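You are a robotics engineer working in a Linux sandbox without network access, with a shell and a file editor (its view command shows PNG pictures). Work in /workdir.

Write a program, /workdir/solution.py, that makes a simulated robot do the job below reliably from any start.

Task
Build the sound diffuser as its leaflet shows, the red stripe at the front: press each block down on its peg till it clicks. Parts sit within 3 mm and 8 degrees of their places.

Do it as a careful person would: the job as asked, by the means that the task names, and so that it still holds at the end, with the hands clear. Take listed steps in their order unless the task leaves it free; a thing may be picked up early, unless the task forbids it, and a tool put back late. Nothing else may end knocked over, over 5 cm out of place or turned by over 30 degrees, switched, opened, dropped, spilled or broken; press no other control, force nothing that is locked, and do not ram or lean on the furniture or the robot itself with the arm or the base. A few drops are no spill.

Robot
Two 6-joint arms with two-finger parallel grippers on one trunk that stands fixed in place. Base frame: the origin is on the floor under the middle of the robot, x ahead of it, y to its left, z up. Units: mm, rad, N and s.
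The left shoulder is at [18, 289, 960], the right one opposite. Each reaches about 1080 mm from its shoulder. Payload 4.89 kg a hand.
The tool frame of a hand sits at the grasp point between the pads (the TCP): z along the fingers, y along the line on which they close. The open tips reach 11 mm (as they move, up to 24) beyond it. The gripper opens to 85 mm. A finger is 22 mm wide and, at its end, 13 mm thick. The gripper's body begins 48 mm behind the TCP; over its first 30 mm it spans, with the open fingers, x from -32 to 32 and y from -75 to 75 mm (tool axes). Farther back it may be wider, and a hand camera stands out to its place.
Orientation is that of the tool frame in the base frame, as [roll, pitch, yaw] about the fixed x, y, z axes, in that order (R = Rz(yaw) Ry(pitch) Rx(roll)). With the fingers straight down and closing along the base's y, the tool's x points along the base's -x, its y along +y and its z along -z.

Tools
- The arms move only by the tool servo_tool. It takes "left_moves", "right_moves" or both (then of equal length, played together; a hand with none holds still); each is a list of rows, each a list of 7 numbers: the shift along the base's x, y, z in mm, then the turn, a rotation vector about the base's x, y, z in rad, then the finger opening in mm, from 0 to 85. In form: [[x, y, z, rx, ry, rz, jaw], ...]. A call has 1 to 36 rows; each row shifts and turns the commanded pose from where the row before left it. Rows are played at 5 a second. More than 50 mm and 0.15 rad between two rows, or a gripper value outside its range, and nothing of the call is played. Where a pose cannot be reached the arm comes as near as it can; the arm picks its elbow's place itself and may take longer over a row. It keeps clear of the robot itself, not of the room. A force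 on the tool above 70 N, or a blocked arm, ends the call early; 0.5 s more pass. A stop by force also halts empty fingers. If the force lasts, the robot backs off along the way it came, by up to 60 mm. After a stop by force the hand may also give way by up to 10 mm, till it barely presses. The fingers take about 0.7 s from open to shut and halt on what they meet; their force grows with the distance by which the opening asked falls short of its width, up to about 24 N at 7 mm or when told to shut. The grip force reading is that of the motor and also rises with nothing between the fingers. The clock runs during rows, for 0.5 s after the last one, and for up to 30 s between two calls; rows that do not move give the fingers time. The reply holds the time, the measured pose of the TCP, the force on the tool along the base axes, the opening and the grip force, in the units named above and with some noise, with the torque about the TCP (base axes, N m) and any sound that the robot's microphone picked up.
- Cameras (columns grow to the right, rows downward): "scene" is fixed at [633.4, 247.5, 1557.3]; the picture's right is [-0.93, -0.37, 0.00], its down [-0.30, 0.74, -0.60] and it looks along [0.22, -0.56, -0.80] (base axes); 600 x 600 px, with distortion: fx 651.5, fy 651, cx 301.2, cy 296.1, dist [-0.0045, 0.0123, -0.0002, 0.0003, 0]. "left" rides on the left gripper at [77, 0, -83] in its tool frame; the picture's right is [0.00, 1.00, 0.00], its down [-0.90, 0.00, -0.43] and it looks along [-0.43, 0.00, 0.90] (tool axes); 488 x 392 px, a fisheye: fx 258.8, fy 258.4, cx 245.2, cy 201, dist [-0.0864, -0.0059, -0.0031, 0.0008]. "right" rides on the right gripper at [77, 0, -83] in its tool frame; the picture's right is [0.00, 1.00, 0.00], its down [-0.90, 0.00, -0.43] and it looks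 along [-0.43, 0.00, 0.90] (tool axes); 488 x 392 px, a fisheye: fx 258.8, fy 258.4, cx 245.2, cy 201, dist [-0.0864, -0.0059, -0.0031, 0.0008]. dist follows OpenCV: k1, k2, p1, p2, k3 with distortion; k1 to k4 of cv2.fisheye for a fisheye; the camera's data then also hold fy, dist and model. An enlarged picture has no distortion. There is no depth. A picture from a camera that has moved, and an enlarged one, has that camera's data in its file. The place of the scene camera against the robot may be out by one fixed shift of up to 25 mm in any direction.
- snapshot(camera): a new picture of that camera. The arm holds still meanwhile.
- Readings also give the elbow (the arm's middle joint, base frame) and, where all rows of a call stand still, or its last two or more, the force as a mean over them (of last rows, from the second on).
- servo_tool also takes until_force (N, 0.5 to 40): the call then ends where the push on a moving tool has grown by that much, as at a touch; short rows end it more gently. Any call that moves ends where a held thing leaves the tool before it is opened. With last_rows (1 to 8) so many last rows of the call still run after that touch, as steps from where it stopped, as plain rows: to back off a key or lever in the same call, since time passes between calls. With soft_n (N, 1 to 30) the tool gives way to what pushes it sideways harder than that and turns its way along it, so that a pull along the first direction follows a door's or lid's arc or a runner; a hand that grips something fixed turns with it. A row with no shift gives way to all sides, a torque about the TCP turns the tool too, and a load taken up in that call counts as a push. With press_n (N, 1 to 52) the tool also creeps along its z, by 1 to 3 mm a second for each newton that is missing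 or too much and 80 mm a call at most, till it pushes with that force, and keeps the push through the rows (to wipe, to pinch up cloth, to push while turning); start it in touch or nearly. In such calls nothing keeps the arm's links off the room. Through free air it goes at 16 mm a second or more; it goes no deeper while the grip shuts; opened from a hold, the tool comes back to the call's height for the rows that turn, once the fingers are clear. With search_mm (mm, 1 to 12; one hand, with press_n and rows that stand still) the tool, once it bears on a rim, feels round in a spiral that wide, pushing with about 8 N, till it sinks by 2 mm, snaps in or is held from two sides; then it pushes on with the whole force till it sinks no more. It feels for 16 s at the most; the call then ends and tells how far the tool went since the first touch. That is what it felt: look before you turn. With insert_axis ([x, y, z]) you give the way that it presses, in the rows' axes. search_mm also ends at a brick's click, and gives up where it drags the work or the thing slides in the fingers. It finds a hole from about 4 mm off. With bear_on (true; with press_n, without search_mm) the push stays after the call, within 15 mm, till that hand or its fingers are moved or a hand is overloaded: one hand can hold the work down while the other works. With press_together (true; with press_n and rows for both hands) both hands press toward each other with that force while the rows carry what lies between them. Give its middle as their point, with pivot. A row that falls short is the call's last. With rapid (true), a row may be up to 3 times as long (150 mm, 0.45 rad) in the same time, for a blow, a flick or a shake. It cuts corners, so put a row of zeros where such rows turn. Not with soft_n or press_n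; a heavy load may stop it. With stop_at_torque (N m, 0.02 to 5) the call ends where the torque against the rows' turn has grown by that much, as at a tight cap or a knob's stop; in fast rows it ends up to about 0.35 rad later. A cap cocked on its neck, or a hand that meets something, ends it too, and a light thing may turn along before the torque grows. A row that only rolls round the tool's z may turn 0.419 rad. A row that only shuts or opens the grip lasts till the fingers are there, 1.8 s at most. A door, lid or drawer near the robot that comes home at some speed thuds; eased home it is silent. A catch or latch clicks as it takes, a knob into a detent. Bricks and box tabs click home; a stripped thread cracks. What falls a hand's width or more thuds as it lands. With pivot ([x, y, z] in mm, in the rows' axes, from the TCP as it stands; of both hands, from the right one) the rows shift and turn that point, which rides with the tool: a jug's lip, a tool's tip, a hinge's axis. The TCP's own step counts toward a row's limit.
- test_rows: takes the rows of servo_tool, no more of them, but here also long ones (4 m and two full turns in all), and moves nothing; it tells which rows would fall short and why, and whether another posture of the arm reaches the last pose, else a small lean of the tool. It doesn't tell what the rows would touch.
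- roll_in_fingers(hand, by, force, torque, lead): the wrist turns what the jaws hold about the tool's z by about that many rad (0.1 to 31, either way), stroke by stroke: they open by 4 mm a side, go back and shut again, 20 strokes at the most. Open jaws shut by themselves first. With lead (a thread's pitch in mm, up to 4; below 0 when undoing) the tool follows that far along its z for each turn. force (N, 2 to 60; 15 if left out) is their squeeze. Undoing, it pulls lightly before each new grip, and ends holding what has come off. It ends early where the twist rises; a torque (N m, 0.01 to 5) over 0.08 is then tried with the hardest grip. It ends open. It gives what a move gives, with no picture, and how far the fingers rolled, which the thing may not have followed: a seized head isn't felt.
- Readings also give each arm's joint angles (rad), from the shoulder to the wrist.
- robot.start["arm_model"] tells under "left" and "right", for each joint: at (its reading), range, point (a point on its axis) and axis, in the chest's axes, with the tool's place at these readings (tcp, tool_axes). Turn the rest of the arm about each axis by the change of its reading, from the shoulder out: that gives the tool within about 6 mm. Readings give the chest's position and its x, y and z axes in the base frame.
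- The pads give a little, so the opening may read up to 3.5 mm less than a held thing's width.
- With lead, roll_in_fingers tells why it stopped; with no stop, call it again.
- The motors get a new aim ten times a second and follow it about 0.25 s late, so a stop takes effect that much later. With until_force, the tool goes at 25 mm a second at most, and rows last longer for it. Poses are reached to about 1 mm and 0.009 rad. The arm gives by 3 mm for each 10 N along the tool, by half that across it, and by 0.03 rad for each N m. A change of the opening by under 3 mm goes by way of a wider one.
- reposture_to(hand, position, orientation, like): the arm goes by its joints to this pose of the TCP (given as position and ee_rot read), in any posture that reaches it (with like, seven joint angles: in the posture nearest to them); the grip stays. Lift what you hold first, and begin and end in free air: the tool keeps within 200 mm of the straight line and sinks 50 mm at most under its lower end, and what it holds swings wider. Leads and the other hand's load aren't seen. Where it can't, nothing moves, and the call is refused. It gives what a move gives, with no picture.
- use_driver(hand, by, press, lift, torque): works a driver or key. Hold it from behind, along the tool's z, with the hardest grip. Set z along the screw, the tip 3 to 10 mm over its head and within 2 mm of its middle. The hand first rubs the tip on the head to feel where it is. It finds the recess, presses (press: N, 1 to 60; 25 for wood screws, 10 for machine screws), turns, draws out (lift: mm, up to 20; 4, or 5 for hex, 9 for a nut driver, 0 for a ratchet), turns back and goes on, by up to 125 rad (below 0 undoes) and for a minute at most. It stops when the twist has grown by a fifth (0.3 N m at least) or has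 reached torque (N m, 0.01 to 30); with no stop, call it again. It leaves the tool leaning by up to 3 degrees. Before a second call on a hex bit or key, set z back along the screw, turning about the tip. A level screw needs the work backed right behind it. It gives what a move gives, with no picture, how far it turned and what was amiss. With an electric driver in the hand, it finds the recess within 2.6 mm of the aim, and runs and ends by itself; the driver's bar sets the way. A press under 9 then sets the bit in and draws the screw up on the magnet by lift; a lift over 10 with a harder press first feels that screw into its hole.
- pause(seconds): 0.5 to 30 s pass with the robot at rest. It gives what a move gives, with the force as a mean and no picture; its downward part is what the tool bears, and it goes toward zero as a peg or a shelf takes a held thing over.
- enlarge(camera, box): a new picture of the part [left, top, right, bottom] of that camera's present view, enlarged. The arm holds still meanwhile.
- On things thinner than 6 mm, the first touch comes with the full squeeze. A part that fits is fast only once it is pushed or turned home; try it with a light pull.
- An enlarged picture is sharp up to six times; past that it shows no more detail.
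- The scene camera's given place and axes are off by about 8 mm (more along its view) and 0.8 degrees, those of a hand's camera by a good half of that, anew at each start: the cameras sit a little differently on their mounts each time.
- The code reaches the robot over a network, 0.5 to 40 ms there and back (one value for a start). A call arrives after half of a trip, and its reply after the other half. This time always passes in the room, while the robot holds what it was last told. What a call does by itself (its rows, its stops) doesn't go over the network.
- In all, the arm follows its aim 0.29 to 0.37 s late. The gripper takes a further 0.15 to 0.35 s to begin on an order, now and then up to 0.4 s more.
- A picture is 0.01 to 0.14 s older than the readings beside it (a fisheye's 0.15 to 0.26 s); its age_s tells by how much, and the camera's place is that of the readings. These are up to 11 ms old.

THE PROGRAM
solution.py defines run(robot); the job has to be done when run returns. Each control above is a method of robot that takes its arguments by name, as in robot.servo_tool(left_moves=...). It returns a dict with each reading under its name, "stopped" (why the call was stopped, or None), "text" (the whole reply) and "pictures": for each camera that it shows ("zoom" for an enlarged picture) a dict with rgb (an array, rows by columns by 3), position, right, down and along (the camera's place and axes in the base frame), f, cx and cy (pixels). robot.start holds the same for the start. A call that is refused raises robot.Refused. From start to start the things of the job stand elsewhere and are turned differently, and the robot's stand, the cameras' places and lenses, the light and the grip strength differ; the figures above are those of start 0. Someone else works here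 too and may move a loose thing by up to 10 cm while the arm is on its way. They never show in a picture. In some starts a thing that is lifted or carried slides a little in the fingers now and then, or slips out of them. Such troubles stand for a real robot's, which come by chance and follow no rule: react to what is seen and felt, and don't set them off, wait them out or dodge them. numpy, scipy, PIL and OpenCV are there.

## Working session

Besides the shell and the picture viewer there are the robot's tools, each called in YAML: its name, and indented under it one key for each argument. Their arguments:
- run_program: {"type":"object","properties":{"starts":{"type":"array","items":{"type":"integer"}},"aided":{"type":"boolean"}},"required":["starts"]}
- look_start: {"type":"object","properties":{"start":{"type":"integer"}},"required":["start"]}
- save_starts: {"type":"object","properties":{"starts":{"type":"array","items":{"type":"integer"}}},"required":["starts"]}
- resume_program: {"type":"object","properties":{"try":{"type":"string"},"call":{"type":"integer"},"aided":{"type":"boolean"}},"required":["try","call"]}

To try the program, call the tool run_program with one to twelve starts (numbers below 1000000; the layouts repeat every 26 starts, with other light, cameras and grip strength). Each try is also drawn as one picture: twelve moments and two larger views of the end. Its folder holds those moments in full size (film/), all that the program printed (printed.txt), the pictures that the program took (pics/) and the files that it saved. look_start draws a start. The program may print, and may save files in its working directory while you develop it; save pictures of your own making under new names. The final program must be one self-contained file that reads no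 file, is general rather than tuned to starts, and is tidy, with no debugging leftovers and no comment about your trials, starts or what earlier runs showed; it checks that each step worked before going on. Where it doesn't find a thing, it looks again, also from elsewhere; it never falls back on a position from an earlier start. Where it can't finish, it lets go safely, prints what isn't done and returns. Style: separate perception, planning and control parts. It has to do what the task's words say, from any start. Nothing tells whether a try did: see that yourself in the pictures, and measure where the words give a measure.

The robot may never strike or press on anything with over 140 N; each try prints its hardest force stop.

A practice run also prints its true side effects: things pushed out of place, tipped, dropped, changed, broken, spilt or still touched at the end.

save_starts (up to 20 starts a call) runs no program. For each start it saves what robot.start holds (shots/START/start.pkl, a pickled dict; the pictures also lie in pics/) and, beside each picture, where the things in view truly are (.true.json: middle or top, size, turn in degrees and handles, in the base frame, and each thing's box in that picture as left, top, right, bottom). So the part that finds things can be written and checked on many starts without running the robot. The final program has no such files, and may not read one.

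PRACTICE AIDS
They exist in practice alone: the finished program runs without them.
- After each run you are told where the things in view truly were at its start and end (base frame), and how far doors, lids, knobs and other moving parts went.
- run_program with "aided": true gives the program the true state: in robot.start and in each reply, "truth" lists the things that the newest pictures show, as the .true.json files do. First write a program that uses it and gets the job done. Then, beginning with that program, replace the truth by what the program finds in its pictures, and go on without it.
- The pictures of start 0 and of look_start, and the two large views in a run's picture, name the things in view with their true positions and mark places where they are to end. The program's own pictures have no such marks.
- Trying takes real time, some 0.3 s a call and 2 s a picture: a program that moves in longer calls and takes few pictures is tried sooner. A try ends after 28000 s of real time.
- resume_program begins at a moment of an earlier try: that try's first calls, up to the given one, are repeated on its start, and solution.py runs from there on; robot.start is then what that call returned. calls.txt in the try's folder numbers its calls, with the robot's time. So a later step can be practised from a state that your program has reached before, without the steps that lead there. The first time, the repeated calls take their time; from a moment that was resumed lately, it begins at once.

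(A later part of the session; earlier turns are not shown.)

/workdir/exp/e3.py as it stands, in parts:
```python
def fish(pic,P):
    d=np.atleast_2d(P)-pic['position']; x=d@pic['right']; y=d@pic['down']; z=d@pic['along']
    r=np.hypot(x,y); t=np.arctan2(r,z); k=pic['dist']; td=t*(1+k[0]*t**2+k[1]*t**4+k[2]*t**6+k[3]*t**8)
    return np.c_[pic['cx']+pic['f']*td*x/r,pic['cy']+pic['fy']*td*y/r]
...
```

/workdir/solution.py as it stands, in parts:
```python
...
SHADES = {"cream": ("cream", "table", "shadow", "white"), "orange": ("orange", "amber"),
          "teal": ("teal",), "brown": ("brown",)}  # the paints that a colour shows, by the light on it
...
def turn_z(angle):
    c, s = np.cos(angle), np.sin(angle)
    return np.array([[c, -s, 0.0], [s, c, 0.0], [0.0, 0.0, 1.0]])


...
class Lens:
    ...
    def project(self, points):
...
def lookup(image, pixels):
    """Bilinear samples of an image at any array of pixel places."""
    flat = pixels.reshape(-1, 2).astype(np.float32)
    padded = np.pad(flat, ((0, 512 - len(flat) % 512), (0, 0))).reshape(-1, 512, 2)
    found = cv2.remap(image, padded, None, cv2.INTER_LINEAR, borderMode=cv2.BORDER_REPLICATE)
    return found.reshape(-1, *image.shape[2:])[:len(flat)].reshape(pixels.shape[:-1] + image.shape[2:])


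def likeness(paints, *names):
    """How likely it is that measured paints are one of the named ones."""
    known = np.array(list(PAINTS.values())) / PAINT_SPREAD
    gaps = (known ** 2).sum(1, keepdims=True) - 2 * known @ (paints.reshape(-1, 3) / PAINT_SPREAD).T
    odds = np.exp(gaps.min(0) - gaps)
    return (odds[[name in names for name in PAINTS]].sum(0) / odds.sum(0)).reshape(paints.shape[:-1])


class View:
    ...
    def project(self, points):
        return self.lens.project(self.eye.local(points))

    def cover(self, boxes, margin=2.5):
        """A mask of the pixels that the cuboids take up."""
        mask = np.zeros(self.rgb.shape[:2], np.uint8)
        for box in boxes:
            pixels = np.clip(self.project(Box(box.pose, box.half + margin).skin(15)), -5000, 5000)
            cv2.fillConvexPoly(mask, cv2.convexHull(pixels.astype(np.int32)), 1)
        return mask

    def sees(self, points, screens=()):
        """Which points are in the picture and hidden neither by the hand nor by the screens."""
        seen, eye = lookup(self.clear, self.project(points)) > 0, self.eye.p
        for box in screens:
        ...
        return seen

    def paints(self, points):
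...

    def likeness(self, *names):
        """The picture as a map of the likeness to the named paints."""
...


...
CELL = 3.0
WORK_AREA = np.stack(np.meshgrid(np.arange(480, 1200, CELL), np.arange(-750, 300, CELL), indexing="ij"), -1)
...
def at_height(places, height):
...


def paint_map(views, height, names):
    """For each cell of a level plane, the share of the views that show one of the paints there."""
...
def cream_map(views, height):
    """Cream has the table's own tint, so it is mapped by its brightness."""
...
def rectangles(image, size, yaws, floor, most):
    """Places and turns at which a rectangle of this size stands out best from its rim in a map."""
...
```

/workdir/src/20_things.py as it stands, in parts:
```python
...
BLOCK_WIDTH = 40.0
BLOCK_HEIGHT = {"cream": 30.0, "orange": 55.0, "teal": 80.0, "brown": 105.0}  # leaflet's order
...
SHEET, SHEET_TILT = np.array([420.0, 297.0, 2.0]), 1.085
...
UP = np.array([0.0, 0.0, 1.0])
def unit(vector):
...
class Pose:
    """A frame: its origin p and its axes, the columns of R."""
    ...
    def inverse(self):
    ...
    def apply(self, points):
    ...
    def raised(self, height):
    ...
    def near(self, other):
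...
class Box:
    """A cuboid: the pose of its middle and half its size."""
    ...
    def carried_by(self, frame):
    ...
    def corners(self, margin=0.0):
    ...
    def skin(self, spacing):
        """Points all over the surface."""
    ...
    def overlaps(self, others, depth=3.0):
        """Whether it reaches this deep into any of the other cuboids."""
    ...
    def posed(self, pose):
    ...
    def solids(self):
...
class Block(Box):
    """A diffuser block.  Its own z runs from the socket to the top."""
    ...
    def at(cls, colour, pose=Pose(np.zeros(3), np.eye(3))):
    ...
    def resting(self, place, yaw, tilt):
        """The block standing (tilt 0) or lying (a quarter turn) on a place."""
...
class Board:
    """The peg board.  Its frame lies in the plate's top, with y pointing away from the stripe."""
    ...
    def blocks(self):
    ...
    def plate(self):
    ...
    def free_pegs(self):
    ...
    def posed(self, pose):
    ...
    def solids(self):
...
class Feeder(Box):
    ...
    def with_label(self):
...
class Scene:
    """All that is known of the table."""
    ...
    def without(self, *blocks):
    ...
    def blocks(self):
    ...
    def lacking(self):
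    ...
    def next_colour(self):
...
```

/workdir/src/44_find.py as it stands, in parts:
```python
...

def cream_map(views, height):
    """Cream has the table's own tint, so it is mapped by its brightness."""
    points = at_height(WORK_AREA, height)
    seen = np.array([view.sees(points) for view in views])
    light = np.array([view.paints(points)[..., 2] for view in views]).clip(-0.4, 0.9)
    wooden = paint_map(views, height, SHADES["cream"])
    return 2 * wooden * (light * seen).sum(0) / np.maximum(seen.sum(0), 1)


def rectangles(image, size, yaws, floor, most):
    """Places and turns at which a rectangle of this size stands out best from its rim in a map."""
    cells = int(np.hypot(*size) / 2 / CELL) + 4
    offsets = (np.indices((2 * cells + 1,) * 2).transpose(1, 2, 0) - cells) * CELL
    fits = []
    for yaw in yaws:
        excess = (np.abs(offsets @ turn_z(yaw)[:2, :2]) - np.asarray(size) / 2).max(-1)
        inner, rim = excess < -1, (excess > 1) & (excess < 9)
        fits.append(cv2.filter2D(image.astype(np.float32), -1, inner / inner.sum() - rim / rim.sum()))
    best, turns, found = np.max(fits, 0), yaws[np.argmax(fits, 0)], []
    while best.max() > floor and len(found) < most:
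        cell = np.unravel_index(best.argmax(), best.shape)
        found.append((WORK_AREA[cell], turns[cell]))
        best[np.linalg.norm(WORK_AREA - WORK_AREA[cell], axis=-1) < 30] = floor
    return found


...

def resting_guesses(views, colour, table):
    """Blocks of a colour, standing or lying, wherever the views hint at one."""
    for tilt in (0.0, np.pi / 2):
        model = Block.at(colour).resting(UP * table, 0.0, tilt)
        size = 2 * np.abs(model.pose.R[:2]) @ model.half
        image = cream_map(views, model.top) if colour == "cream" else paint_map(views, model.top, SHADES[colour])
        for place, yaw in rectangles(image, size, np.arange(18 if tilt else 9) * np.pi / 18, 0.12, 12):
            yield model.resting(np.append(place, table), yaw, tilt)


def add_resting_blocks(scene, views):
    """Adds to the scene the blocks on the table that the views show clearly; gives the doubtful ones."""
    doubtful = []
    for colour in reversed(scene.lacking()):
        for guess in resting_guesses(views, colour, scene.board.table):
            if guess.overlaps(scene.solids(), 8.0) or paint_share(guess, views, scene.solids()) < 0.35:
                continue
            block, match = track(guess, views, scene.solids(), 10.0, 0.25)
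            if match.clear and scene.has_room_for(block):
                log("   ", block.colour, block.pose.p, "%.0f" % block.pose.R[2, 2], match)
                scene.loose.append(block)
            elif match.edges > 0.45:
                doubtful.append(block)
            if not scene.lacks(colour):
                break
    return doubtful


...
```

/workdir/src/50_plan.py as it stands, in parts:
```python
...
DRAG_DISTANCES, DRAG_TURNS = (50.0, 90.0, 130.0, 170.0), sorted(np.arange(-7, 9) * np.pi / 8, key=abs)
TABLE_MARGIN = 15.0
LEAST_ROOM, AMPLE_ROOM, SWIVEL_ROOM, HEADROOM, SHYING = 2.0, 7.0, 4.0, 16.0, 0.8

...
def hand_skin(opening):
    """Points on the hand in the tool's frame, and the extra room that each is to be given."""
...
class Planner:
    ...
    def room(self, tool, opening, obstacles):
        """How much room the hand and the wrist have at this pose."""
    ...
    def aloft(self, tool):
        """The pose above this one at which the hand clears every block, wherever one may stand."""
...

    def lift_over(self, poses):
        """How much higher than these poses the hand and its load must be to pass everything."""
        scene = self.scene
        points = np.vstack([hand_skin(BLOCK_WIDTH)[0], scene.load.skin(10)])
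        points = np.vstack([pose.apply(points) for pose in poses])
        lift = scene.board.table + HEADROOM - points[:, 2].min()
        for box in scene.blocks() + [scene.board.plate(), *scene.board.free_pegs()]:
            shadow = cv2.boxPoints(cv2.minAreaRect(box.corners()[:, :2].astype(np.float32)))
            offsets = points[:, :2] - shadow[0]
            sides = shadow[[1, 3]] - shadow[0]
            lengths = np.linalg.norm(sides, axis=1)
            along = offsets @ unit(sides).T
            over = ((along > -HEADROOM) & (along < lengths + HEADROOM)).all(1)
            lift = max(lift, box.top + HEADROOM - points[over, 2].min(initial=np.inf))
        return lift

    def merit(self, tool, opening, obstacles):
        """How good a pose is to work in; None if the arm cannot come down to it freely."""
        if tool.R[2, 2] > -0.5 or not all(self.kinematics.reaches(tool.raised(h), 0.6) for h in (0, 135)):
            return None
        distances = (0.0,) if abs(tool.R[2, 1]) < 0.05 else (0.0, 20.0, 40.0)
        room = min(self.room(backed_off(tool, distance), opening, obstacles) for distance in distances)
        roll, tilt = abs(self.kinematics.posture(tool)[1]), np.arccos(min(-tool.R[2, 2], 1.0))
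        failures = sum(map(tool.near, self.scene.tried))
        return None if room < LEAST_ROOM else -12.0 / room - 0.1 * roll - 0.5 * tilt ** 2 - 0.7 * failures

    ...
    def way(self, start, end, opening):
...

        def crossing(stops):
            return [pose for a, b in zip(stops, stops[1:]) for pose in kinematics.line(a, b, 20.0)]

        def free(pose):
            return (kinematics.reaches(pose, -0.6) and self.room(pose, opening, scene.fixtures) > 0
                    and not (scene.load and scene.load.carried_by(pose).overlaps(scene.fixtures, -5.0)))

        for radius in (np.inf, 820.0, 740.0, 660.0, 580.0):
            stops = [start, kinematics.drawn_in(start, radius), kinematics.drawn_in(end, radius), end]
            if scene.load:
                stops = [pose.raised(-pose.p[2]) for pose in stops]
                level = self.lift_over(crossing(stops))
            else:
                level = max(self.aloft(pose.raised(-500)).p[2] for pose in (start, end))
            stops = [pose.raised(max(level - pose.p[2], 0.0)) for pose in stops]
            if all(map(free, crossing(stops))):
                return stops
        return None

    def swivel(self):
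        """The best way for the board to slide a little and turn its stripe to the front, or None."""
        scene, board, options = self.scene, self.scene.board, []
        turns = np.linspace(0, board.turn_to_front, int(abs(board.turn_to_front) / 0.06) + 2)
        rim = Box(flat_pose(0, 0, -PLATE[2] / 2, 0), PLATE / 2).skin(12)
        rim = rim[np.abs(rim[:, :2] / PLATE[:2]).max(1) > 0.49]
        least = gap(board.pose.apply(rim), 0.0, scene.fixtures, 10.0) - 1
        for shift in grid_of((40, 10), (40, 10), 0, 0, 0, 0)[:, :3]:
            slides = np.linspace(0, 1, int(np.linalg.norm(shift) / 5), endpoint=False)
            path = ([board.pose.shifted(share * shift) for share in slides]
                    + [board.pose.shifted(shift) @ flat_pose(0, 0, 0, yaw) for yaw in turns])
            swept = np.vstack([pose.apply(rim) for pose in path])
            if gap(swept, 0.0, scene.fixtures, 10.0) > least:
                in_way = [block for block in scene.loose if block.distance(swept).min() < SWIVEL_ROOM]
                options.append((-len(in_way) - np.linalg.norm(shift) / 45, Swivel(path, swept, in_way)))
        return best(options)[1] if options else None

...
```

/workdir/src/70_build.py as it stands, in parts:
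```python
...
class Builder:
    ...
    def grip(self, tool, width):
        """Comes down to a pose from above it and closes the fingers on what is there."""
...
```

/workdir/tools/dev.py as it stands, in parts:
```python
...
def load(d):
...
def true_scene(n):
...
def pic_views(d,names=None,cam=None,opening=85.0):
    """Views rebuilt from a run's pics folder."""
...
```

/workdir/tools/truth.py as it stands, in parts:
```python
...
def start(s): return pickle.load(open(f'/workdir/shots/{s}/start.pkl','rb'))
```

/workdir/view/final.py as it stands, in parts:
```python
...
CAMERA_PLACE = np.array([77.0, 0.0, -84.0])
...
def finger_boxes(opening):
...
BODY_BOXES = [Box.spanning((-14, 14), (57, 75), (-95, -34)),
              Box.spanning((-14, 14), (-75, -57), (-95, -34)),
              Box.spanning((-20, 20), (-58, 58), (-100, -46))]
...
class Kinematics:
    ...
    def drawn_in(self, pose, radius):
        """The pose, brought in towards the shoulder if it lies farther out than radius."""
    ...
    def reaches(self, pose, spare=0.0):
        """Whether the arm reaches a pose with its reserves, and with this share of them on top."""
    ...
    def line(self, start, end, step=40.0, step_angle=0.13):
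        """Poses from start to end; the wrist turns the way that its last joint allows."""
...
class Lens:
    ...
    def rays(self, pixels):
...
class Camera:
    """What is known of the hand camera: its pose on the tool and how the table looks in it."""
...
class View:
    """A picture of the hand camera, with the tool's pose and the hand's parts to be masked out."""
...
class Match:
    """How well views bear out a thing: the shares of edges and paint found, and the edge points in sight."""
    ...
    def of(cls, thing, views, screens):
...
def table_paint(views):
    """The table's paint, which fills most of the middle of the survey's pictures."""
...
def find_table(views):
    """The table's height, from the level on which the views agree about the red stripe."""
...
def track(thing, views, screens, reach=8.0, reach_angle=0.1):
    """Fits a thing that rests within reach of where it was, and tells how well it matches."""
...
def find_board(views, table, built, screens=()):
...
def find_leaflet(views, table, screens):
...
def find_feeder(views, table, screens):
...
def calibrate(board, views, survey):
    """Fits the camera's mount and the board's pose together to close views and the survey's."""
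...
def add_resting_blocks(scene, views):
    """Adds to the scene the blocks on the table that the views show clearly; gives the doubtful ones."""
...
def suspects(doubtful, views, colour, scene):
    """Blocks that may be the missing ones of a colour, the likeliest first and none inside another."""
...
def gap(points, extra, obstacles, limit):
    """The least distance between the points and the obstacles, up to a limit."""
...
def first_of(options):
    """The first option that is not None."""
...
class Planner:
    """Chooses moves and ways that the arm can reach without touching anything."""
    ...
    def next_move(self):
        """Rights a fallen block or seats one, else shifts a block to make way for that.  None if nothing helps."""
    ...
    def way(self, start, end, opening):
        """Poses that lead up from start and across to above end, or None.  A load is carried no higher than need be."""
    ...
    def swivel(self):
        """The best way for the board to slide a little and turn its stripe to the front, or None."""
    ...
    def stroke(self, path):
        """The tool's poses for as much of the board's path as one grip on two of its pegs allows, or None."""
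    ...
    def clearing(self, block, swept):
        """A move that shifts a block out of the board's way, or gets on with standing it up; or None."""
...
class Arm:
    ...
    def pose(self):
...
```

```bash
cd /workdir && cat > exp/bench_make.py <<'E'
exec(open('/workdir/tools/dev.py').read())
import json
runs={}
for d in sorted(glob.glob('runs/0[23]*_start*')):
    if int(d[5:8])>=22 and not d.startswith('runs/027'): runs[int(d.split('start')[1])]=d
part=int(sys.argv[1]); os.makedirs('exp/bench',exist_ok=True)
for k,(n,d) in enumerate(sorted(runs.items())):
    if k%2!=part or os.path.exists(f'exp/bench/{n}.pkl'): continue
    names=[(int(f.split('/')[-1][:3]),'zoom' in f) for f in sorted(glob.glob(d+'/pics/*.png')) if not f.split('/')[-1].startswith('000')]
    if len(names)<10 or [z for _,z in names[:9]]!=[False]*6+[True]*3: print(n,'skip',names[:10]); continue
    s=[i for i,z in names[:6]]; c=[i for i,z in names[6:10] if z]
    cam,V=pic_views(d,s+c); sv=[V[i] for i in s]; close=[V[i] for i in c]
    cam.table_paint=table_paint(sv)
    b=find_board(sv,find_table(sv),{})
    if not b: print(n,'no board'); continue
    b=calibrate(b,close,sv); lf=find_leaflet(sv,b.table,b.solids()); fd=find_feeder(sv,b.table,b.solids())
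    fx=(lf.solids() if lf else [])+([fd.with_label()] if fd else [])
    pickle.dump((d,s,(cam.mount.p,cam.mount.R,cam.table_paint),(b.pose.p,b.pose.R),[(f.pose.p,f.pose.R,f.half) for f in fx]),open(f'exp/bench/{n}.pkl','wb'))
    print(n,b.pose.p,Match.of(b,close,[]),bool(lf),bool(fd),flush=True)
E
export OMP_NUM_THREADS=1 OPENBLAS_NUM_THREADS=1; (python3 exp/bench_make.py 0 > exp/b0.txt 2>&1 &  python3 exp/bench_make.py 1 > exp/b1.txt 2>&1; wait); cat exp/b0.txt exp/b1.txt | grep -v "True True" ; ls exp/bench | wc -l; cut -d'(' -f2 exp/b[01].txt | cut -c1-4 | sort | head -5
```

```text
0 skip []
22 skip []
26 skip []
28 skip []
30 skip []
32 skip []
34 skip []
36 skip []
38 skip []
40 skip []
42 skip []
44 skip []
48 skip []
5 skip []
8 skip []
19 skip []
21 skip []
27 skip []
29 skip []
31 skip []
33 skip []
35 skip []
37 skip []
39 skip []
41 skip []
43 skip []
45 skip []
47 skip []
37
0 sk
0.86
0.86
0.86
0.87
```

```bash
cd /workdir && ls runs/024_start26 runs/022_start0; df -h /workdir | tail -1; cat > exp/bench_make.py <<'E'
exec(open('/workdir/tools/dev.py').read())
import json
from PIL import Image
runs={}
for d in sorted(glob.glob('runs/0[23]*_start*')):
    if int(d[5:8])>=20 and not d.startswith('runs/027'): runs[int(d.split('start')[1])]=d
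part=int(sys.argv[1]); os.makedirs('exp/bench',exist_ok=True)
NOM=Pose(CAMERA_PLACE,Rotation.from_matrix(np.c_[[0,1,0],[-0.9018,0,-0.4321],[-0.4321,0,0.9018]]).as_matrix())
def pictures(d):
    if os.path.exists(d+'/rec.pkl'):
        s,calls=pickle.load(open(d+'/rec.pkl','rb'))
        return [list(r['pictures'].values())[0] for n,kw,r in calls[:40] if n in('snapshot','enlarge') and not isinstance(r,str)][:10]
    out=[]
    for f in sorted(glob.glob(d+'/pics/*.png'))[3:13]:
        j=json.load(open(f[:-4]+'.json')); j['rgb']=np.array(Image.open(f).convert('RGB')); out.append(j)
    return out
def view(j,cam):
    eye=Pose(np.array(j['position'],float),Rotation.from_matrix(np.c_[j['right'],j['down'],j['along']]).as_matrix())
    return View(j,cam,eye@NOM.inverse(),finger_boxes(85.)+BODY_BOXES)
if __name__=='__main__':
  for k,(n,d) in enumerate(sorted(runs.items())):
    if k%2!=part: continue
    P=pictures(d); fish=[p.get('model')=='fisheye' for p in P]
    if fish[:9]!=[True]*6+[False]*3: print(n,'skip',fish); continue
    cam=Camera(NOM); sv=[view(p,cam) for p in P[:6]]; close=[view(p,cam) for p,f in zip(P[6:],fish[6:]) if not f]
    cam.table_paint=table_paint(sv)
    b=find_board(sv,find_table(sv),{})
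    if not b: print(n,'no board'); continue
    b=calibrate(b,close,sv); lf=find_leaflet(sv,b.table,b.solids()); fd=find_feeder(sv,b.table,b.solids())
    fx=(lf.solids() if lf else [])+([fd.with_label()] if fd else [])
    pickle.dump((d,[dict(p) for p in P[:6]],(cam.mount.p,cam.mount.R,cam.table_paint),(b.pose.p,b.pose.R),[(f.pose.p,f.pose.R,f.half) for f in fx]),open(f'exp/bench/{n}.pkl','wb'))
    print(n,b.pose.p,Match.of(b,close,[]),bool(lf),bool(fd),flush=True)
E
rm exp/bench/*; export OMP_NUM_THREADS=1 OPENBLAS_NUM_THREADS=1; (python3 exp/bench_make.py 0 > exp/b0.txt 2>&1 &  python3 exp/bench_make.py 1 > exp/b1.txt 2>&1; wait); cat exp/b0.txt exp/b1.txt | grep -v "True True" ; ls exp/bench | wc -l
```

```text
runs/022_start0:
calls.txt
film.png
log.txt
printed.txt
solution.py
states.pkl

runs/024_start26:
calls.txt
film.png
log.txt
printed.txt
solution.py
states.pkl
/dev/vda        252G  4.7G   77G   6% /
11 skip []
15 skip []
17 skip []
19 skip []
27 skip []
29 skip []
31 skip []
33 skip []
35 skip []
37 skip []
39 skip []
41 skip []
43 skip []
45 skip []
47 skip []
3 skip []
22 skip []
26 skip []
28 skip []
30 skip []
32 skip []
34 skip []
36 skip []
38 skip []
40 skip []
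42 skip []
44 skip []
48 skip []
44
```

```bash
cd /workdir && cat > exp/bench.py <<'E'
exec(open('/workdir/tools/dev.py').read())
NOM=Pose(CAMERA_PLACE,Rotation.from_matrix(np.c_[[0,1,0],[-0.9018,0,-0.4321],[-0.4321,0,0.9018]]).as_matrix())
def mkview(j,cam):
    eye=Pose(np.array(j['position'],float),Rotation.from_matrix(np.c_[j['right'],j['down'],j['along']]).as_matrix())
    return View(j,cam,eye@NOM.inverse(),finger_boxes(85.)+BODY_BOXES)
def shade(j,cam,centre,depth,rng):
    """darken the part of the table round a centre, as a soft shadow does"""
    v=mkview(j,cam); px=np.indices(v.lens.size[::-1])[::-1].transpose(1,2,0); r=v.lens.rays(px)@v.eye.R.T
    P=v.eye.p+r*((760-v.eye.p[2])/np.minimum(r[...,2:],-0.05)); w=np.exp(-(np.linalg.norm(P[...,:2]-centre,axis=-1)/220)**2)[...,None]
    g=np.exp(-depth*w*np.array([0.92,1.0,1.08]))
    return dict(j,rgb=np.clip(j['rgb']*g+rng.normal(0,1.5,j['rgb'].shape)*np.sqrt(1-g**2),0,255).astype('uint8'))
def case(n,depth=0.0):
    d,P,(p,R,tp),(bp,bR),fx=pickle.load(open(f'exp/bench/{n}.pkl','rb'))
    cam=Camera(Pose(p,R),tp); true=true_scene(n%26)[1].loose
    if depth:
        rng=np.random.default_rng(n); c=true[rng.integers(len(true))].pose.p[:2] if n%2 else [b for b in true if b.colour=='cream'][rng.integers(3)].pose.p[:2]
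        P=[shade(j,cam,c,depth,rng) for j in P]
    sv=[mkview(j,cam) for j in P]; cam.table_paint=table_paint(sv)
    return sv,Scene(Board(Pose(bp,bR)),[],[Box(Pose(a,b),h) for a,b,h in fx]),true
NS=sorted(int(os.path.basename(f)[:-4]) for f in glob.glob('exp/bench/*.pkl'))
def same(a,b): return a.colour==b.colour and np.linalg.norm(a.pose.p-b.pose.p)<8
def evaluate(n,depth):
    sv,sc,true=case(n,depth); t=time.process_time()
    dbt=add_resting_blocks(sc,sv); t1=time.process_time()-t
    false=[(b.colour,b.pose.p.round()) for b in sc.loose if not any(same(b,k) for k in true)]
    miss=[k for k in true if not any(same(b,k) for b in sc.loose)]; out=[]
    for col in sc.lacking():
        sus=suspects(dbt,sv,col,sc) if FULL else sorted([b for b in dbt if b.colour==col],key=lambda b:-Match.of(b,sv,sc.solids()).merit)
        for k in miss:
            if k.colour==col:
                r=[i for i,b in enumerate(sus) if np.linalg.norm(b.pose.p-k.pose.p)<15]
                out.append(f"{col}@{k.pose.p[0]:.0f},{k.pose.p[1]:.0f}:{r[0] if r else 'LOST'}/{len(sus)} {track(k,sv,sc.solids(),6,.1)[1]}")
    return f"{n} true {len(true)} found {len(sc.loose)} t {t1:.0f} {'FALSE '+str(false) if false else ''} "+"; ".join(out)
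FULL=False
if __name__=='__main__':
    for n in NS[int(sys.argv[1])::2]: print(evaluate(n,float(sys.argv[2])),flush=True)
E
cat > exp/bench.sh <<'E'
#!/bin/bash
export OMP_NUM_THREADS=1 OPENBLAS_NUM_THREADS=1
(python3 exp/bench.py 0 $1 > exp/r0.txt 2>&1 & python3 exp/bench.py 1 $1 > exp/r1.txt 2>&1; wait)
cat exp/r0.txt exp/r1.txt | sort -n > exp/bench_$1_$2.txt
grep "@\|FALSE\|rror" exp/bench_$1_$2.txt; echo "cases $(wc -l < exp/bench_$1_$2.txt) lost $(grep -o LOST exp/bench_$1_$2.txt | wc -l) doubtful $(grep -o '@' exp/bench_$1_$2.txt | wc -l) time $(awk '{s+=$7}END{print s/NR}' exp/bench_$1_$2.txt)"
E
chmod +x exp/bench.sh; time exp/bench.sh 0 old; exp/bench.sh 0.7 old
```

```text
5 true 12 found 10 t 12  cream@720,-160:0/10 M(0.77 1.00 297); brown@1002,-484:0/5 M(0.94 0.89 484)
8 true 12 found 11 t 8  brown@920,-509:0/4 M(0.91 0.90 562)
12 true 12 found 11 t 8  brown@920,-578:0/3 M(0.91 0.96 502)
18 true 12 found 11 t 11  cream@648,20:0/6 M(0.74 1.00 198)
21 true 12 found 11 t 10  cream@630,-482:0/9 M(0.80 1.00 177)
23 true 12 found 11 t 10  cream@626,-177:0/13 M(0.80 1.00 276)
1003 true 12 found 11 t 11  cream@738,-377:0/11 M(0.80 0.99 276)
1005 true 12 found 11 t 10  cream@752,-529:0/11 M(0.78 1.00 205)
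1006 true 12 found 11 t 9  cream@648,20:0/5 M(0.73 1.00 214)
1010 true 12 found 10 t 12  cream@668,-56:0/10 M(0.73 1.00 205); brown@905,-450:0/3 M(0.84 0.83 638)
1014 true 12 found 9 t 12  cream@777,-407:0/5 M(0.78 1.00 297); brown@959,-485:1/5 M(0.81 0.91 790); brown@892,-450:0/5 M(0.87 0.88 680)
1016 true 12 found 10 t 11  cream@709,-195:0/12 M(0.81 1.00 297); cream@638,-566:LOST/12 M(0.78 0.74 198)
1019 true 12 found 10 t 12  cream@720,-160:0/6 M(0.79 0.99 297); brown@1002,-484:0/4 M(0.94 0.87 424)
1020 true 12 found 10 t 13 FALSE [('teal', array([1105., -391.,  781.]))] cream@769,-533:0/14 M(0.86 1.00 168); brown@964,-534:0/6 M(0.91 0.93 522)
1022 true 12 found 11 t 7  brown@920,-509:0/2 M(0.91 0.92 553)
cases 44 lost 1 doubtful 22 time 7.70455
5 true 12 found 10 t 11  cream@720,-160:0/7 M(0.75 0.99 297); brown@1002,-484:0/4 M(0.94 0.81 484)
6 true 12 found 11 t 10  cream@769,-533:LOST/8 M(0.86 0.87 168)
8 true 12 found 11 t 8  brown@920,-509:0/4 M(0.91 0.86 562)
9 true 12 found 11 t 9  cream@634,-478:LOST/4 M(0.86 0.89 177)
12 true 12 found 11 t 11  cream@641,-487:LOST/9 M(0.91 0.92 198)
14 true 12 found 11 t 10  cream@632,-459:0/11 M(0.78 1.00 185)
16 true 12 found 11 t 10  cream@659,-428:LOST/4 M(0.80 0.87 247)
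18 true 12 found 11 t 10  cream@648,20:0/9 M(0.75 0.92 198)
21 true 12 found 11 t 10  cream@630,-482:LOST/10 M(0.80 0.98 177)
23 true 12 found 11 t 9  cream@626,-177:0/10 M(0.80 0.99 276)
24 true 12 found 11 t 10  cream@685,-486:LOST/9 M(0.88 0.97 180)
46 true 12 found 11 t 10  cream@662,-541:LOST/10 M(0.80 0.85 193)
1002 true 12 found 11 t 10  cream@632,-459:LOST/8 M(0.79 0.89 206)
1003 true 12 found 11 t 10  cream@738,-377:0/12 M(0.80 0.97 276)
1005 true 12 found 11 t 10  cream@752,-529:0/12 M(0.77 0.98 206)
1006 true 12 found 11 t 9  cream@648,20:0/6 M(0.74 1.00 214)
1008 true 12 found 10 t 11  cream@651,-134:0/13 M(0.85 1.00 236); cream@662,-541:LOST/13 M(0.80 0.67 192)
1010 true 12 found 10 t 11  cream@668,-56:1/10 M(0.74 0.98 205); cream@649,47:0/10 M(0.78 0.98 252)
1013 true 12 found 11 t 10  cream@663,-454:LOST/9 M(0.84 0.91 236)
1014 true 12 found 11 t 10  cream@777,-407:0/4 M(0.77 0.97 297)
1016 true 12 found 10 t 11  cream@709,-195:0/10 M(0.82 1.00 297); cream@638,-566:LOST/10 M(0.79 0.52 198)
1019 true 12 found 9 t 12  cream@720,-160:1/7 M(0.76 0.99 297); cream@748,-82:0/7 M(0.79 0.97 393); brown@1002,-484:0/3 M(0.94 0.81 424)
1020 true 12 found 10 t 13  cream@769,-533:0/13 M(0.86 1.00 168); brown@964,-534:0/4 M(0.91 0.85 522)
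1022 true 12 found 11 t 8  brown@920,-509:0/2 M(0.91 0.88 553)
1023 true 12 found 11 t 10  cream@634,-478:LOST/9 M(0.89 0.88 178)
cases 44 lost 12 doubtful 32 time 8.5
real	3m13.662s
user	5m41.354s
sys	0m21.088s
```

```bash
cd /workdir && md5sum solution.py && rm -rf exp/src_031 && cp -r src exp/src_031 && cp solution.py exp/sol_031.py && grep -n "SHEET" src/*.py && cat > exp/t32.py <<'E'
__name__='x'; exec(open('/workdir/exp/bench.py').read())
from scipy.ndimage import median_filter
def old(views,h,sc): return cream_map(views,h)
def rect(views,h,sc):
    points=at_height(WORK_AREA,h)
    seen=np.array([v.sees(points) for v in views]); light=np.array([v.paints(points)[...,2] for v in views]).astype('f')
    wooden=np.array([lookup(v.likeness(*SHADES['cream']),v.project(points)) for v in views])
    return points,seen,light,wooden
def local(views,h,sc,sig=15,mask=True):
    points,seen,light,wooden=rect(views,h,sc); out=[]
    for v,s,l,w in zip(views,seen,light,wooden):
        wt=(s*w).astype('f')
        if mask: wt=wt*(1-lookup(v.cover(sc.solids()),v.project(points)))
        base=cv2.GaussianBlur(l*wt,(0,0),sig)/(cv2.GaussianBlur(wt,(0,0),sig)+1e-3)
        out.append((l-base).clip(-0.4,0.9)*s)
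    return 2*paint_map(views,h,SHADES['cream'])*np.sum(out,0)/np.maximum(seen.sum(0),1)
def wide(views,h,sc):
    points,seen,light,wooden=rect(views,h,sc)
    return 2*paint_map(views,h,SHADES['cream'])*(light.clip(-1.5,0.9)*seen).sum(0)/np.maximum(seen.sum(0),1)
def score(img):
    cells=int(np.hypot(40,40)/2/CELL)+4; offsets=(np.indices((2*cells+1,)*2).transpose(1,2,0)-cells)*CELL; fits=[]
    for yaw in np.arange(9)*np.pi/18:
        ex=(np.abs(offsets@turn_z(yaw)[:2,:2])-20).max(-1); inner,rim=ex<-1,(ex>1)&(ex<9)
        fits.append(cv2.filter2D(img.astype('f'),-1,inner/inner.sum()-rim/rim.sum()))
    return np.max(fits,0)
res={}
for depth in (0,0.7,1.2):
  for n in NS[int(sys.argv[1])::2]:
    sv,sc,true=case(n,depth); sc.loose=[b for b in true if b.colour!='cream']; h=sc.board.table+30
    for name,f in (('old',old),('local',local),('wide',wide)):
        img=f(sv,h,sc); R=rectangles(img,(40,40),np.arange(9)*np.pi/18,0.02,40); S=score(img)
        for k in true:
            if k.colour=='cream':
                r=[i for i,(p,y) in enumerate(R) if np.linalg.norm(p-k.pose.p[:2])<9]
                res.setdefault((depth,name),[]).append((r[0] if r else 99,S[np.linalg.norm(WORK_AREA-k.pose.p[:2],axis=-1)<7].max()))
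for k,v in res.items():
    v=np.array(v); print(k,'worst ranks',np.sort(v[:,0])[-6:],'least scores',np.sort(v[:,1])[:5])
E
export OMP_NUM_THREADS=1 OPENBLAS_NUM_THREADS=1; (python3 exp/t32.py 0 > exp/o0.txt 2>&1 & python3 exp/t32.py 1 > exp/o1.txt 2>&1; wait); cat exp/o0.txt exp/o1.txt
```

```text
19206a5f272a9deabc52ddc4a91dcccd  solution.py
src/20_things.py:18:SHEET, SHEET_TILT = np.array([420.0, 297.0, 2.0]), 1.085
src/20_things.py:289:        leaning = self.pose @ Pose(np.zeros(3), turn([SHEET_TILT, 0.0, 0.0]))
src/20_things.py:300:        return [Box(self.on_sheet(SHEET * [0, 0.5, -0.5]), SHEET / 2)]
(0, 'old') worst ranks [ 3.  3.  4.  4.  5. 22.] least scores [0.33 0.51 0.63 0.65 0.66]
(0, 'local') worst ranks [2. 2. 2. 2. 2. 3.] least scores [0.61 0.68 0.69 0.7  0.71]
(0, 'wide') worst ranks [ 5.  6.  6.  8.  8. 11.] least scores [0.64 0.67 0.67 0.76 0.76]
(0.7, 'old') worst ranks [11. 12. 18. 99. 99. 99.] least scores [-0.08 -0.07  0.02  0.38  0.5 ]
(0.7, 'local') worst ranks [3. 3. 3. 3. 4. 4.] least scores [0.49 0.52 0.59 0.67 0.68]
(0.7, 'wide') worst ranks [ 5.  6. 11. 13. 99. 99.] least scores [0.21 0.39 0.57 0.61 0.71]
(1.2, 'old') worst ranks [99. 99. 99. 99. 99. 99.] least scores [-0.1  -0.06 -0.04 -0.02  0.06]
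(1.2, 'local') worst ranks [ 6.  6.  7.  8. 12. 18.] least scores [0.34 0.41 0.46 0.48 0.52]
(1.2, 'wide') worst ranks [18. 23. 39. 99. 99. 99.] least scores [0.13 0.18 0.18 0.37 0.5 ]
(0, 'old') worst ranks [3. 3. 3. 3. 4. 9.] least scores [0.52 0.61 0.66 0.67 0.68]
(0, 'local') worst ranks [2. 2. 2. 2. 2. 2.] least scores [0.63 0.64 0.7  0.71 0.73]
(0, 'wide') worst ranks [ 7.  9.  9.  9.  9. 10.] least scores [0.67 0.7  0.76 0.78 0.79]
(0.7, 'old') worst ranks [99. 99. 99. 99. 99. 99.] least scores [-0.05  0.09  0.13  0.17  0.19]
(0.7, 'local') worst ranks [2. 2. 3. 3. 3. 4.] least scores [0.64 0.65 0.69 0.69 0.7 ]
(0.7, 'wide') worst ranks [ 8.  8.  9.  9. 10. 12.] least scores [0.59 0.61 0.65 0.68 0.69]
(1.2, 'old') worst ranks [99. 99. 99. 99. 99. 99.] least scores [-0.13 -0.1  -0.08 -0.08 -0.08]
(1.2, 'local') worst ranks [5. 5. 6. 7. 7. 7.] least scores [0.51 0.52 0.6  0.62 0.62]
(1.2, 'wide') worst ranks [99. 99. 99. 99. 99. 99.] least scores [0.17 0.18 0.23 0.27 0.33]
```

```bash
cd /workdir && python3 - <<'E'
import re
p='src/44_find.py'; s=open(p).read()
old=s[s.index('def cream_map'):s.index('def rectangles')]
new='''def cream_map(views, height, screens):
    """Cream has the table's own tint, so it is mapped by how much brighter it is than the table round about."""
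    points, lights, seen = at_height(WORK_AREA, height), [], []
    for view in views:
        seen.append(view.sees(points))
        bare = lookup(view.likeness(*SHADES["cream"]) * (1 - view.cover(screens)), view.project(points)) * seen[-1]
        light = view.paints(points)[..., 2]
        level, weight = (cv2.GaussianBlur(image, (0, 0), 45 / CELL) for image in (light * bare, bare))
        lights.append((light - level / (weight + 1e-3)).clip(-0.4, 0.9) * seen[-1])
    return 2 * paint_map(views, height, SHADES["cream"]) * np.sum(lights, 0) / np.maximum(np.sum(seen, 0), 1)


'''
s=s.replace(old,new)
old=s[s.index('def resting_guesses'):s.index('def add_resting_blocks')]
new='''def resting_guesses(views, colour, scene):
    """Blocks of a colour, standing or lying, wherever the views hint at one."""
    table = scene.board.table
    for tilt in (0.0, np.pi / 2):
        model = Block.at(colour).resting(UP * table, 0.0, tilt)
        size = 2 * np.abs(model.pose.R[:2]) @ model.half
        image = (cream_map(views, model.top, scene.solids()) if colour == "cream"
                 else paint_map(views, model.top, SHADES[colour]))
        for place, yaw in rectangles(image, size, np.arange(18 if tilt else 9) * np.pi / 18, 0.12, 12):
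            yield model.resting(np.append(place, table), yaw, tilt)


'''
s=s.replace(old,new).replace('resting_guesses(views, colour, scene.board.table)','resting_guesses(views, colour, scene)')
open(p,'w').write(s)
p='src/20_things.py'; s=open(p).read()
s=s.replace("SHEET, SHEET_TILT = np.array([420.0, 297.0, 2.0]), 1.085","SHEET, SHEET_TILT = np.array([420.0, 297.0, 30.0]), 1.085  # as thick as it is with the stand behind it")
open(p,'w').write(s)
p='exp/bench.py'; s=open(p).read()
s=s.replace("[Box(Pose(a,b),h) for a,b,h in fx]","[Box(Pose(a-b[:,2]*14,b),h+[0,0,14]) if h[2]==1 else Box(Pose(a,b),h) for a,b,h in fx]")
open(p,'w').write(s)
E
exp/bench.sh 0 new; exp/bench.sh 0.7 new | grep "LOST\|FALSE\|cases"; exp/bench.sh 1.2 new | grep "LOST\|FALSE\|cases"
```

```text
5 true 12 found 10 t 11  cream@720,-160:0/4 M(0.77 1.00 297); brown@1002,-484:0/3 M(0.94 0.89 484)
8 true 12 found 11 t 8  brown@920,-509:0/3 M(0.91 0.90 562)
12 true 12 found 11 t 8  brown@920,-578:0/3 M(0.91 0.96 502)
18 true 12 found 11 t 10  cream@648,20:0/6 M(0.74 1.00 198)
21 true 12 found 11 t 9  cream@630,-482:0/3 M(0.80 1.00 177)
23 true 12 found 11 t 8  cream@626,-177:0/4 M(0.80 1.00 276)
1003 true 12 found 11 t 10  cream@738,-377:0/7 M(0.80 0.99 276)
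1005 true 12 found 11 t 9  cream@752,-529:0/4 M(0.78 1.00 205)
1006 true 12 found 11 t 9  cream@648,20:0/3 M(0.73 1.00 214)
1010 true 12 found 10 t 11  cream@668,-56:0/4 M(0.73 1.00 205); brown@905,-450:0/3 M(0.84 0.83 638)
1014 true 12 found 9 t 11  cream@777,-407:0/3 M(0.78 1.00 297); brown@959,-485:1/5 M(0.81 0.91 790); brown@892,-450:0/5 M(0.87 0.88 680)
1016 true 12 found 10 t 10  cream@709,-195:0/6 M(0.81 1.00 297); cream@638,-566:1/6 M(0.78 0.74 198)
1019 true 12 found 10 t 12  cream@720,-160:0/5 M(0.79 0.99 297); brown@1002,-484:0/3 M(0.94 0.87 424)
1020 true 12 found 10 t 11  cream@769,-533:0/4 M(0.86 1.00 168); brown@964,-534:0/5 M(0.91 0.93 522)
1022 true 12 found 11 t 8  brown@920,-509:0/2 M(0.91 0.92 553)
cases 44 lost 0 doubtful 22 time 7.65909
cases 44 lost 0 doubtful 25 time 7.70455
Still running in the background as job /tmp/bash_jobs.1000/b8866c1c55b0 (pid 4464).
```

```bash
cd /workdir && grep -n -B6 -A3 "board is not where" runs/024_start33/log.txt | cut -c1-170; python3 - <<'E'
p='/workdir/src/50_plan.py'; s=open(p).read()
old=s[s.index('    def lift_over'):s.index('    def merit')]
new='''    def lift_over(self, tool):
        """How much higher than this pose the hand and its load must be to be over everything near them."""
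        scene = self.scene
        points = tool.apply(np.vstack([hand_skin(BLOCK_WIDTH)[0], scene.load.skin(10)]))
        lift = scene.board.table + HEADROOM - points[:, 2].min()
        for box in scene.blocks() + [scene.board.plate(), *scene.board.free_pegs()]:
            shadow = cv2.boxPoints(cv2.minAreaRect(box.corners()[:, :2].astype(np.float32)))
            offsets = points[:, :2] - shadow[0]
            sides = shadow[[1, 3]] - shadow[0]
            lengths = np.linalg.norm(sides, axis=1)
            along = offsets @ unit(sides).T
            over = ((along > -HEADROOM) & (along < lengths + HEADROOM)).all(1)
            lift = max(lift, box.top + HEADROOM - points[over, 2].min(initial=np.inf))
        return lift

    def carrying(self, poses):
        """The poses at heights that keep the load low, and rise a few poses ahead of whatever is to be passed."""
        poses = [pose.raised(-pose.p[2]) for pose in poses]
        heights = np.maximum.accumulate([self.lift_over(pose) for pose in poses])
        return [pose.raised(heights[:index + FORESIGHT + 1].max()) for index, pose in enumerate(poses)]

'''
s=s.replace(old,new)
old=s[s.index('        def crossing(stops):'):s.index('    def swivel')]
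new='''        def crossing(stops):
            return stops[:1] + [pose for a, b in zip(stops, stops[1:]) if not a.near(b, 0.1) for pose in kinematics.line(a, b, 20.0)]

        def free(pose):
            return (kinematics.reaches(pose, -0.6) and self.room(pose, opening, scene.fixtures) > 0
                    and not (scene.load and scene.load.carried_by(pose).overlaps(scene.fixtures, -5.0)))

        for radius in (np.inf, 820.0, 740.0, 660.0, 580.0):
            stops = [start, kinematics.drawn_in(start, radius), kinematics.drawn_in(end, radius), end]
            if scene.load:
                stops = self.carrying(crossing([pose.raised(-pose.p[2]) for pose in stops]))
            else:
                level = max(self.aloft(pose.raised(-500)).p[2] for pose in (start, end))
                stops = [pose.raised(max(level - pose.p[2], 0.0)) for pose in stops]
            if all(map(free, crossing(stops))):
                return stops
        return None

'''
new=new.replace("            return stops[:1] + [pose for a, b in zip(stops, stops[1:]) if not a.near(b, 0.1) for pose in kinematics.line(a, b, 20.0)]",
"            return [pose for a, b in zip(stops, stops[1:]) for pose in kinematics.line(a, b, 20.0)]")
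s=s.replace(old,new)
s=s.replace("TABLE_MARGIN = 15.0\n","TABLE_MARGIN, FORESIGHT = 15.0, 3\n")
s=s.replace('''        poses = [pose.raised(-pose.p[2]) for pose in poses]
        heights = np.maximum.accumulate([self.lift_over(pose) for pose in poses])
        return [pose.raised(heights[:index + FORESIGHT + 1].max()) for index, pose in enumerate(poses)]''','''        lifts = [self.lift_over(pose) for pose in poses]
        return [pose.raised(max(lifts[:index + FORESIGHT + 1])) for index, pose in enumerate(poses)]''')
s=s.replace('"""The poses at heights that keep the load low, and rise a few poses ahead of whatever is to be passed."""','"""The poses, raised so that the load stays low till a few poses before something is to be passed."""')
s=s.replace("stops = self.carrying(crossing([pose.raised(-pose.p[2]) for pose in stops]))","stops = self.carrying(crossing([pose.raised(-pose.p[2]) for pose in (start, *stops)]))")
open(p,'w').write(s)
E
sed -n '/    def way/,/    def swivel/p' src/50_plan.py; cat /tmp/bash_jobs.1000/b8866c1c55b0/stdout | tail -n 22
```

```text
55-[52]    home [-0.52 -0.53  0.  ] [-0.38  3.03  8.05]
56-[54]    home [ 0.28 -0.03 -1.25] [ 4.38 -3.3   0.05]
57-[55]    home [-0.02  0.87  0.85] [-3.72 -1.76  0.06]
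58-[57] turn 29 tilt 0.01 [ 20.   -13.26  23.48] 94 [ 0.55 -2.31  1.47] 53.4
59-[58]   turned True [-0.75  0.64  0.27] [0.0, -0.16, -0.19] [ 0.24 -0.25  0.35] [ 0.   -0.59  2.37] 53.4
60-[62]   board [ 3.08 -6.24  0.  ] -82.0 M(0.39 0.28 396)
61:[62] TROUBLE the board is not where it was
62-[75]   relocate M(0.48 0.22 2491)
63-[75]     orange [ 782.8  -449.39  768.02] 1 M(0.94 0.98 343)
64-[75]     socket brown 0.00 -0.19
    def way(self, start, end, opening):
        """Poses that lead up from start and across to above end, or None.  A load is carried no higher than need be."""
        scene, kinematics = self.scene, self.kinematics

        def crossing(stops):
            return [pose for a, b in zip(stops, stops[1:]) for pose in kinematics.line(a, b, 20.0)]

        def free(pose):
            return (kinematics.reaches(pose, -0.6) and self.room(pose, opening, scene.fixtures) > 0
                    and not (scene.load and scene.load.carried_by(pose).overlaps(scene.fixtures, -5.0)))

        for radius in (np.inf, 820.0, 740.0, 660.0, 580.0):
            stops = [start, kinematics.drawn_in(start, radius), kinematics.drawn_in(end, radius), end]
            if scene.load:
                stops = self.carrying(crossing([pose.raised(-pose.p[2]) for pose in (start, *stops)]))
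            else:
                level = max(self.aloft(pose.raised(-500)).p[2] for pose in (start, end))
                stops = [pose.raised(max(level - pose.p[2], 0.0)) for pose in stops]
            if all(map(free, crossing(stops))):
                return stops
        return None

    def swivel(self):
5 true 12 found 10 t 11  cream@720,-160:0/4 M(0.77 1.00 297); brown@1002,-484:0/3 M(0.94 0.89 484)
8 true 12 found 11 t 8  brown@920,-509:0/3 M(0.91 0.90 562)
12 true 12 found 11 t 8  brown@920,-578:0/3 M(0.91 0.96 502)
18 true 12 found 11 t 10  cream@648,20:0/6 M(0.74 1.00 198)
21 true 12 found 11 t 9  cream@630,-482:0/3 M(0.80 1.00 177)
23 true 12 found 11 t 8  cream@626,-177:0/4 M(0.80 1.00 276)
1003 true 12 found 11 t 10  cream@738,-377:0/7 M(0.80 0.99 276)
1005 true 12 found 11 t 9  cream@752,-529:0/4 M(0.78 1.00 205)
1006 true 12 found 11 t 9  cream@648,20:0/3 M(0.73 1.00 214)
1010 true 12 found 10 t 11  cream@668,-56:0/4 M(0.73 1.00 205); brown@905,-450:0/3 M(0.84 0.83 638)
1014 true 12 found 9 t 11  cream@777,-407:0/3 M(0.78 1.00 297); brown@959,-485:1/5 M(0.81 0.91 790); brown@892,-450:0/5 M(0.87 0.88 680)
1016 true 12 found 10 t 10  cream@709,-195:0/6 M(0.81 1.00 297); cream@638,-566:1/6 M(0.78 0.74 198)
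1019 true 12 found 10 t 12  cream@720,-160:0/5 M(0.79 0.99 297); brown@1002,-484:0/3 M(0.94 0.87 424)
1020 true 12 found 10 t 11  cream@769,-533:0/4 M(0.86 1.00 168); brown@964,-534:0/5 M(0.91 0.93 522)
1022 true 12 found 11 t 8  brown@920,-509:0/2 M(0.91 0.92 553)
cases 44 lost 0 doubtful 22 time 7.65909
cases 44 lost 0 doubtful 25 time 7.70455
1008 true 12 found 11 t 9  cream@662,-541:LOST/3 M(0.79 0.40 192)
1016 true 12 found 10 t 9  cream@709,-195:0/5 M(0.81 1.00 297); cream@638,-566:LOST/5 M(0.80 0.40 198)
cases 44 lost 2 doubtful 26 time 7.59091
```

```bash
cd /workdir && python3 - <<'E'
p='/workdir/src/50_plan.py'; s=open(p).read()
s=s.replace("stops = self.carrying(crossing([pose.raised(-pose.p[2]) for pose in (start, *stops)]))","stops = self.carrying([start, *crossing(stops)])")
s=s.replace("        lifts = [self.lift_over(pose) for pose in poses]\n","        poses = [pose.raised(-pose.p[2]) for pose in poses]\n        lifts = [self.lift_over(pose) for pose in poses]\n")
open(p,'w').write(s)
E
cat exp/mc_moved.py
```

```text
exec(open('/workdir/tools/dev.py').read())
import copy
from multiprocessing import Pool
cases=pickle.load(open('exp/mc_cases.pkl','rb'))[:628]
def make(i):
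    rng=np.random.default_rng(i); n,kin,sc,b=cases[i]; sc=copy.deepcopy(sc)
    for _ in range(500):
        a=rng.uniform(0,6.3); shift=rng.uniform(50,100)*turn_z(a)[:,0]; board=sc.board.posed(sc.board.pose.shifted(shift)@flat_pose(0,0,0,rng.uniform(-.3,.3)))
        if gap(board.plate().skin(8),0.,sc.loose+sc.fixtures,20.)>5 and board.plate().corners()[:,0].min()>580 and board.plate().corners()[:,1].min()>-640: break
    else: board=sc.board
    sc.board=board
    for _ in range(500):
        blk=b.resting(np.append(b.pose.p[:2]+rng.normal(0,50,2),740.),rng.uniform(-3,3),0.)
        if gap(blk.skin(8),0.,sc.solids(),20.)>5 and np.linalg.norm((blk.pose.p-kin.base)[:2])<1030: break
    sc.loose.append(blk); return n,kin,sc
def play(i):
    n,kin,sc=make(i); P=Planner(kin,sc); seq=''; t=time.time()
    for k in range(30):
        if not sc.next_colour(): break
        m=None
        if not (not sc.board.askew):
            sw=P.swivel()
            if sw:
                m=first_of(P.clearing(b,sw.swept) for b in sw.in_way); T=None if sw.in_way else P.stroke(sw.path)
                if T: sc.board=sc.board.posed(T[-1]@T[0].inverse()@sc.board.pose); seq+='T'; continue
                if m: seq+='c'
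        m=m or P.next_move()
        if not m: seq+='F'; break
        sc.loose=sc.without(m.block).loose
        if m.peg: sc.board.built[m.peg]=m.block.colour; seq+='.'
        else: sc.loose.append(m.block.posed(m.goal)); seq+='D' if m.opening==0 else 's'
    else: seq+='F(loop)'
    return i,n,seq,sc,time.time()-t
if __name__=='__main__':
    ids=eval(sys.argv[1]); from collections import Counter; C=Counter()
    with Pool(2) as pool:
        for i,n,seq,sc,t in pool.imap_unordered(play,ids):
            C[seq.replace('.','')+('' if (not sc.board.askew) else '/askew')]+=1
            if 'F' in seq: print(i,'layout',n,seq,sc.seated,sc.board.pose.p[:2],'%.0f'%np.degrees(sc.board.pose.yaw),'%.0fs'%t,flush=True)
    print(C.most_common())
```

```bash
cd /workdir && cat > exp/mc_carry.py <<'E'
exec(open('/workdir/tools/dev.py').read())
import copy
from multiprocessing import Pool
cases=pickle.load(open('exp/mc_cases.pkl','rb'))
def carry(P,m):
    sc=P.scene; rest=replace(sc.without(m.block),load=m.block.posed(m.grip.inverse())); Q=Planner(P.kinematics,rest); out=[]
    for fs in (3,1000):
        globals()['FORESIGHT']=fs; t=time.time()
        w=Q.way(m.start@m.grip,m.goal@m.grip,0.); t=time.time()-t
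        if not w: out.append(None); continue
        poses=[p for a,b in zip(w,w[1:]) for p in P.kinematics.line(a,b,40.) if not (np.allclose(a.p,b.p) and np.allclose(a.R,b.R))]
        L=[rest.load.carried_by(p) for p in poses]
        clear=min(gap(l.skin(10),0.,rest.solids()+rest.board.free_pegs(),40.) for l in L)
        risk=max((l.bottom-740)*np.exp(-max(min(l.pose.p[0]-600,l.pose.p[1]+625)-20,0)/60) for l in L)
        out.append((len(poses),clear,risk,t))
    return out
def play(i):
    if i<26: kin,sc=true_scene(i)
    else:
        n,kin,sc,b=cases[i]; sc=copy.deepcopy(sc); sc.loose.append(b)
    P=Planner(kin,sc); R=[]
    for k in range(30 if i<26 else 3):
        if not sc.next_colour(): break
        m=None
        if sc.board.askew:
            sw=P.swivel()
            if sw:
                m=first_of(P.clearing(b,sw.swept) for b in sw.in_way); T=None if sw.in_way else P.stroke(sw.path)
                if T: sc.board=sc.board.posed(T[-1]@T[0].inverse()@sc.board.pose); continue
        m=m or P.next_move()
        if not m: break
        if m.opening: R.append((i,m.block.colour,bool(m.peg),carry(P,m)))
        sc.loose=sc.without(m.block).loose
        if m.peg: sc.board.built[m.peg]=m.block.colour
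        else: sc.loose.append(m.block.posed(m.goal))
    return R
if __name__=='__main__':
    with Pool(2) as pool: R=sum(pool.map(play,eval(sys.argv[1]),1),[])
    print(len(R),'no way late/early',[(r[0],r[1],r[3][0] is None,r[3][1] is None) for r in R if None in r[3]])
    for col in BLOCK_HEIGHT:
        A=np.array([r[3] for r in R if None not in r[3] and r[1]==col])
        print(col,len(A),'rows',A[:,:,0].mean(0),A[:,:,0].max(0),'clear',A[:,:,1].min(0),'risk',A[:,:,2].mean(0),'t',A[:,:,3].mean(0))
E
export OMP_NUM_THREADS=1 OPENBLAS_NUM_THREADS=1; time python3 exp/mc_carry.py "range(26)"; time python3 exp/mc_carry.py "range(30,630,6)"
```

```text
323 no way late/early []
cream 78 rows [13.32 12.78] [22. 20.] clear [16. 16.] risk [20.43 22.26] t [0.23 0.22]
orange 81 rows [11.52 11.  ] [25. 25.] clear [16. 16.] risk [14.39 15.74] t [0.19 0.18]
teal 84 rows [12.82 11.6 ] [28. 26.] clear [16. 16.] risk [9.42 9.83] t [0.18 0.18]
brown 80 rows [13.72 11.99] [24. 24.] clear [16. 16.] risk [12.7  16.39] t [0.17 0.16]
Still running in the background as job /tmp/bash_jobs.1000/36d5b9cf7767 (pid 4696).
real	6m26.151s
user	12m29.331s
sys	0m0.423s
```

```bash
cd /workdir && sleep 240; cat /tmp/bash_jobs.1000/36d5b9cf7767/stdout | tail -n 6; ls /tmp/bash_jobs.1000/36d5b9cf7767
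```

```text
323 no way late/early []
cream 78 rows [13.32 12.78] [22. 20.] clear [16. 16.] risk [20.43 22.26] t [0.23 0.22]
orange 81 rows [11.52 11.  ] [25. 25.] clear [16. 16.] risk [14.39 15.74] t [0.19 0.18]
teal 84 rows [12.82 11.6 ] [28. 26.] clear [16. 16.] risk [9.42 9.83] t [0.18 0.18]
brown 80 rows [13.72 11.99] [24. 24.] clear [16. 16.] risk [12.7  16.39] t [0.17 0.16]
pid
stderr
stdout
waiter
```

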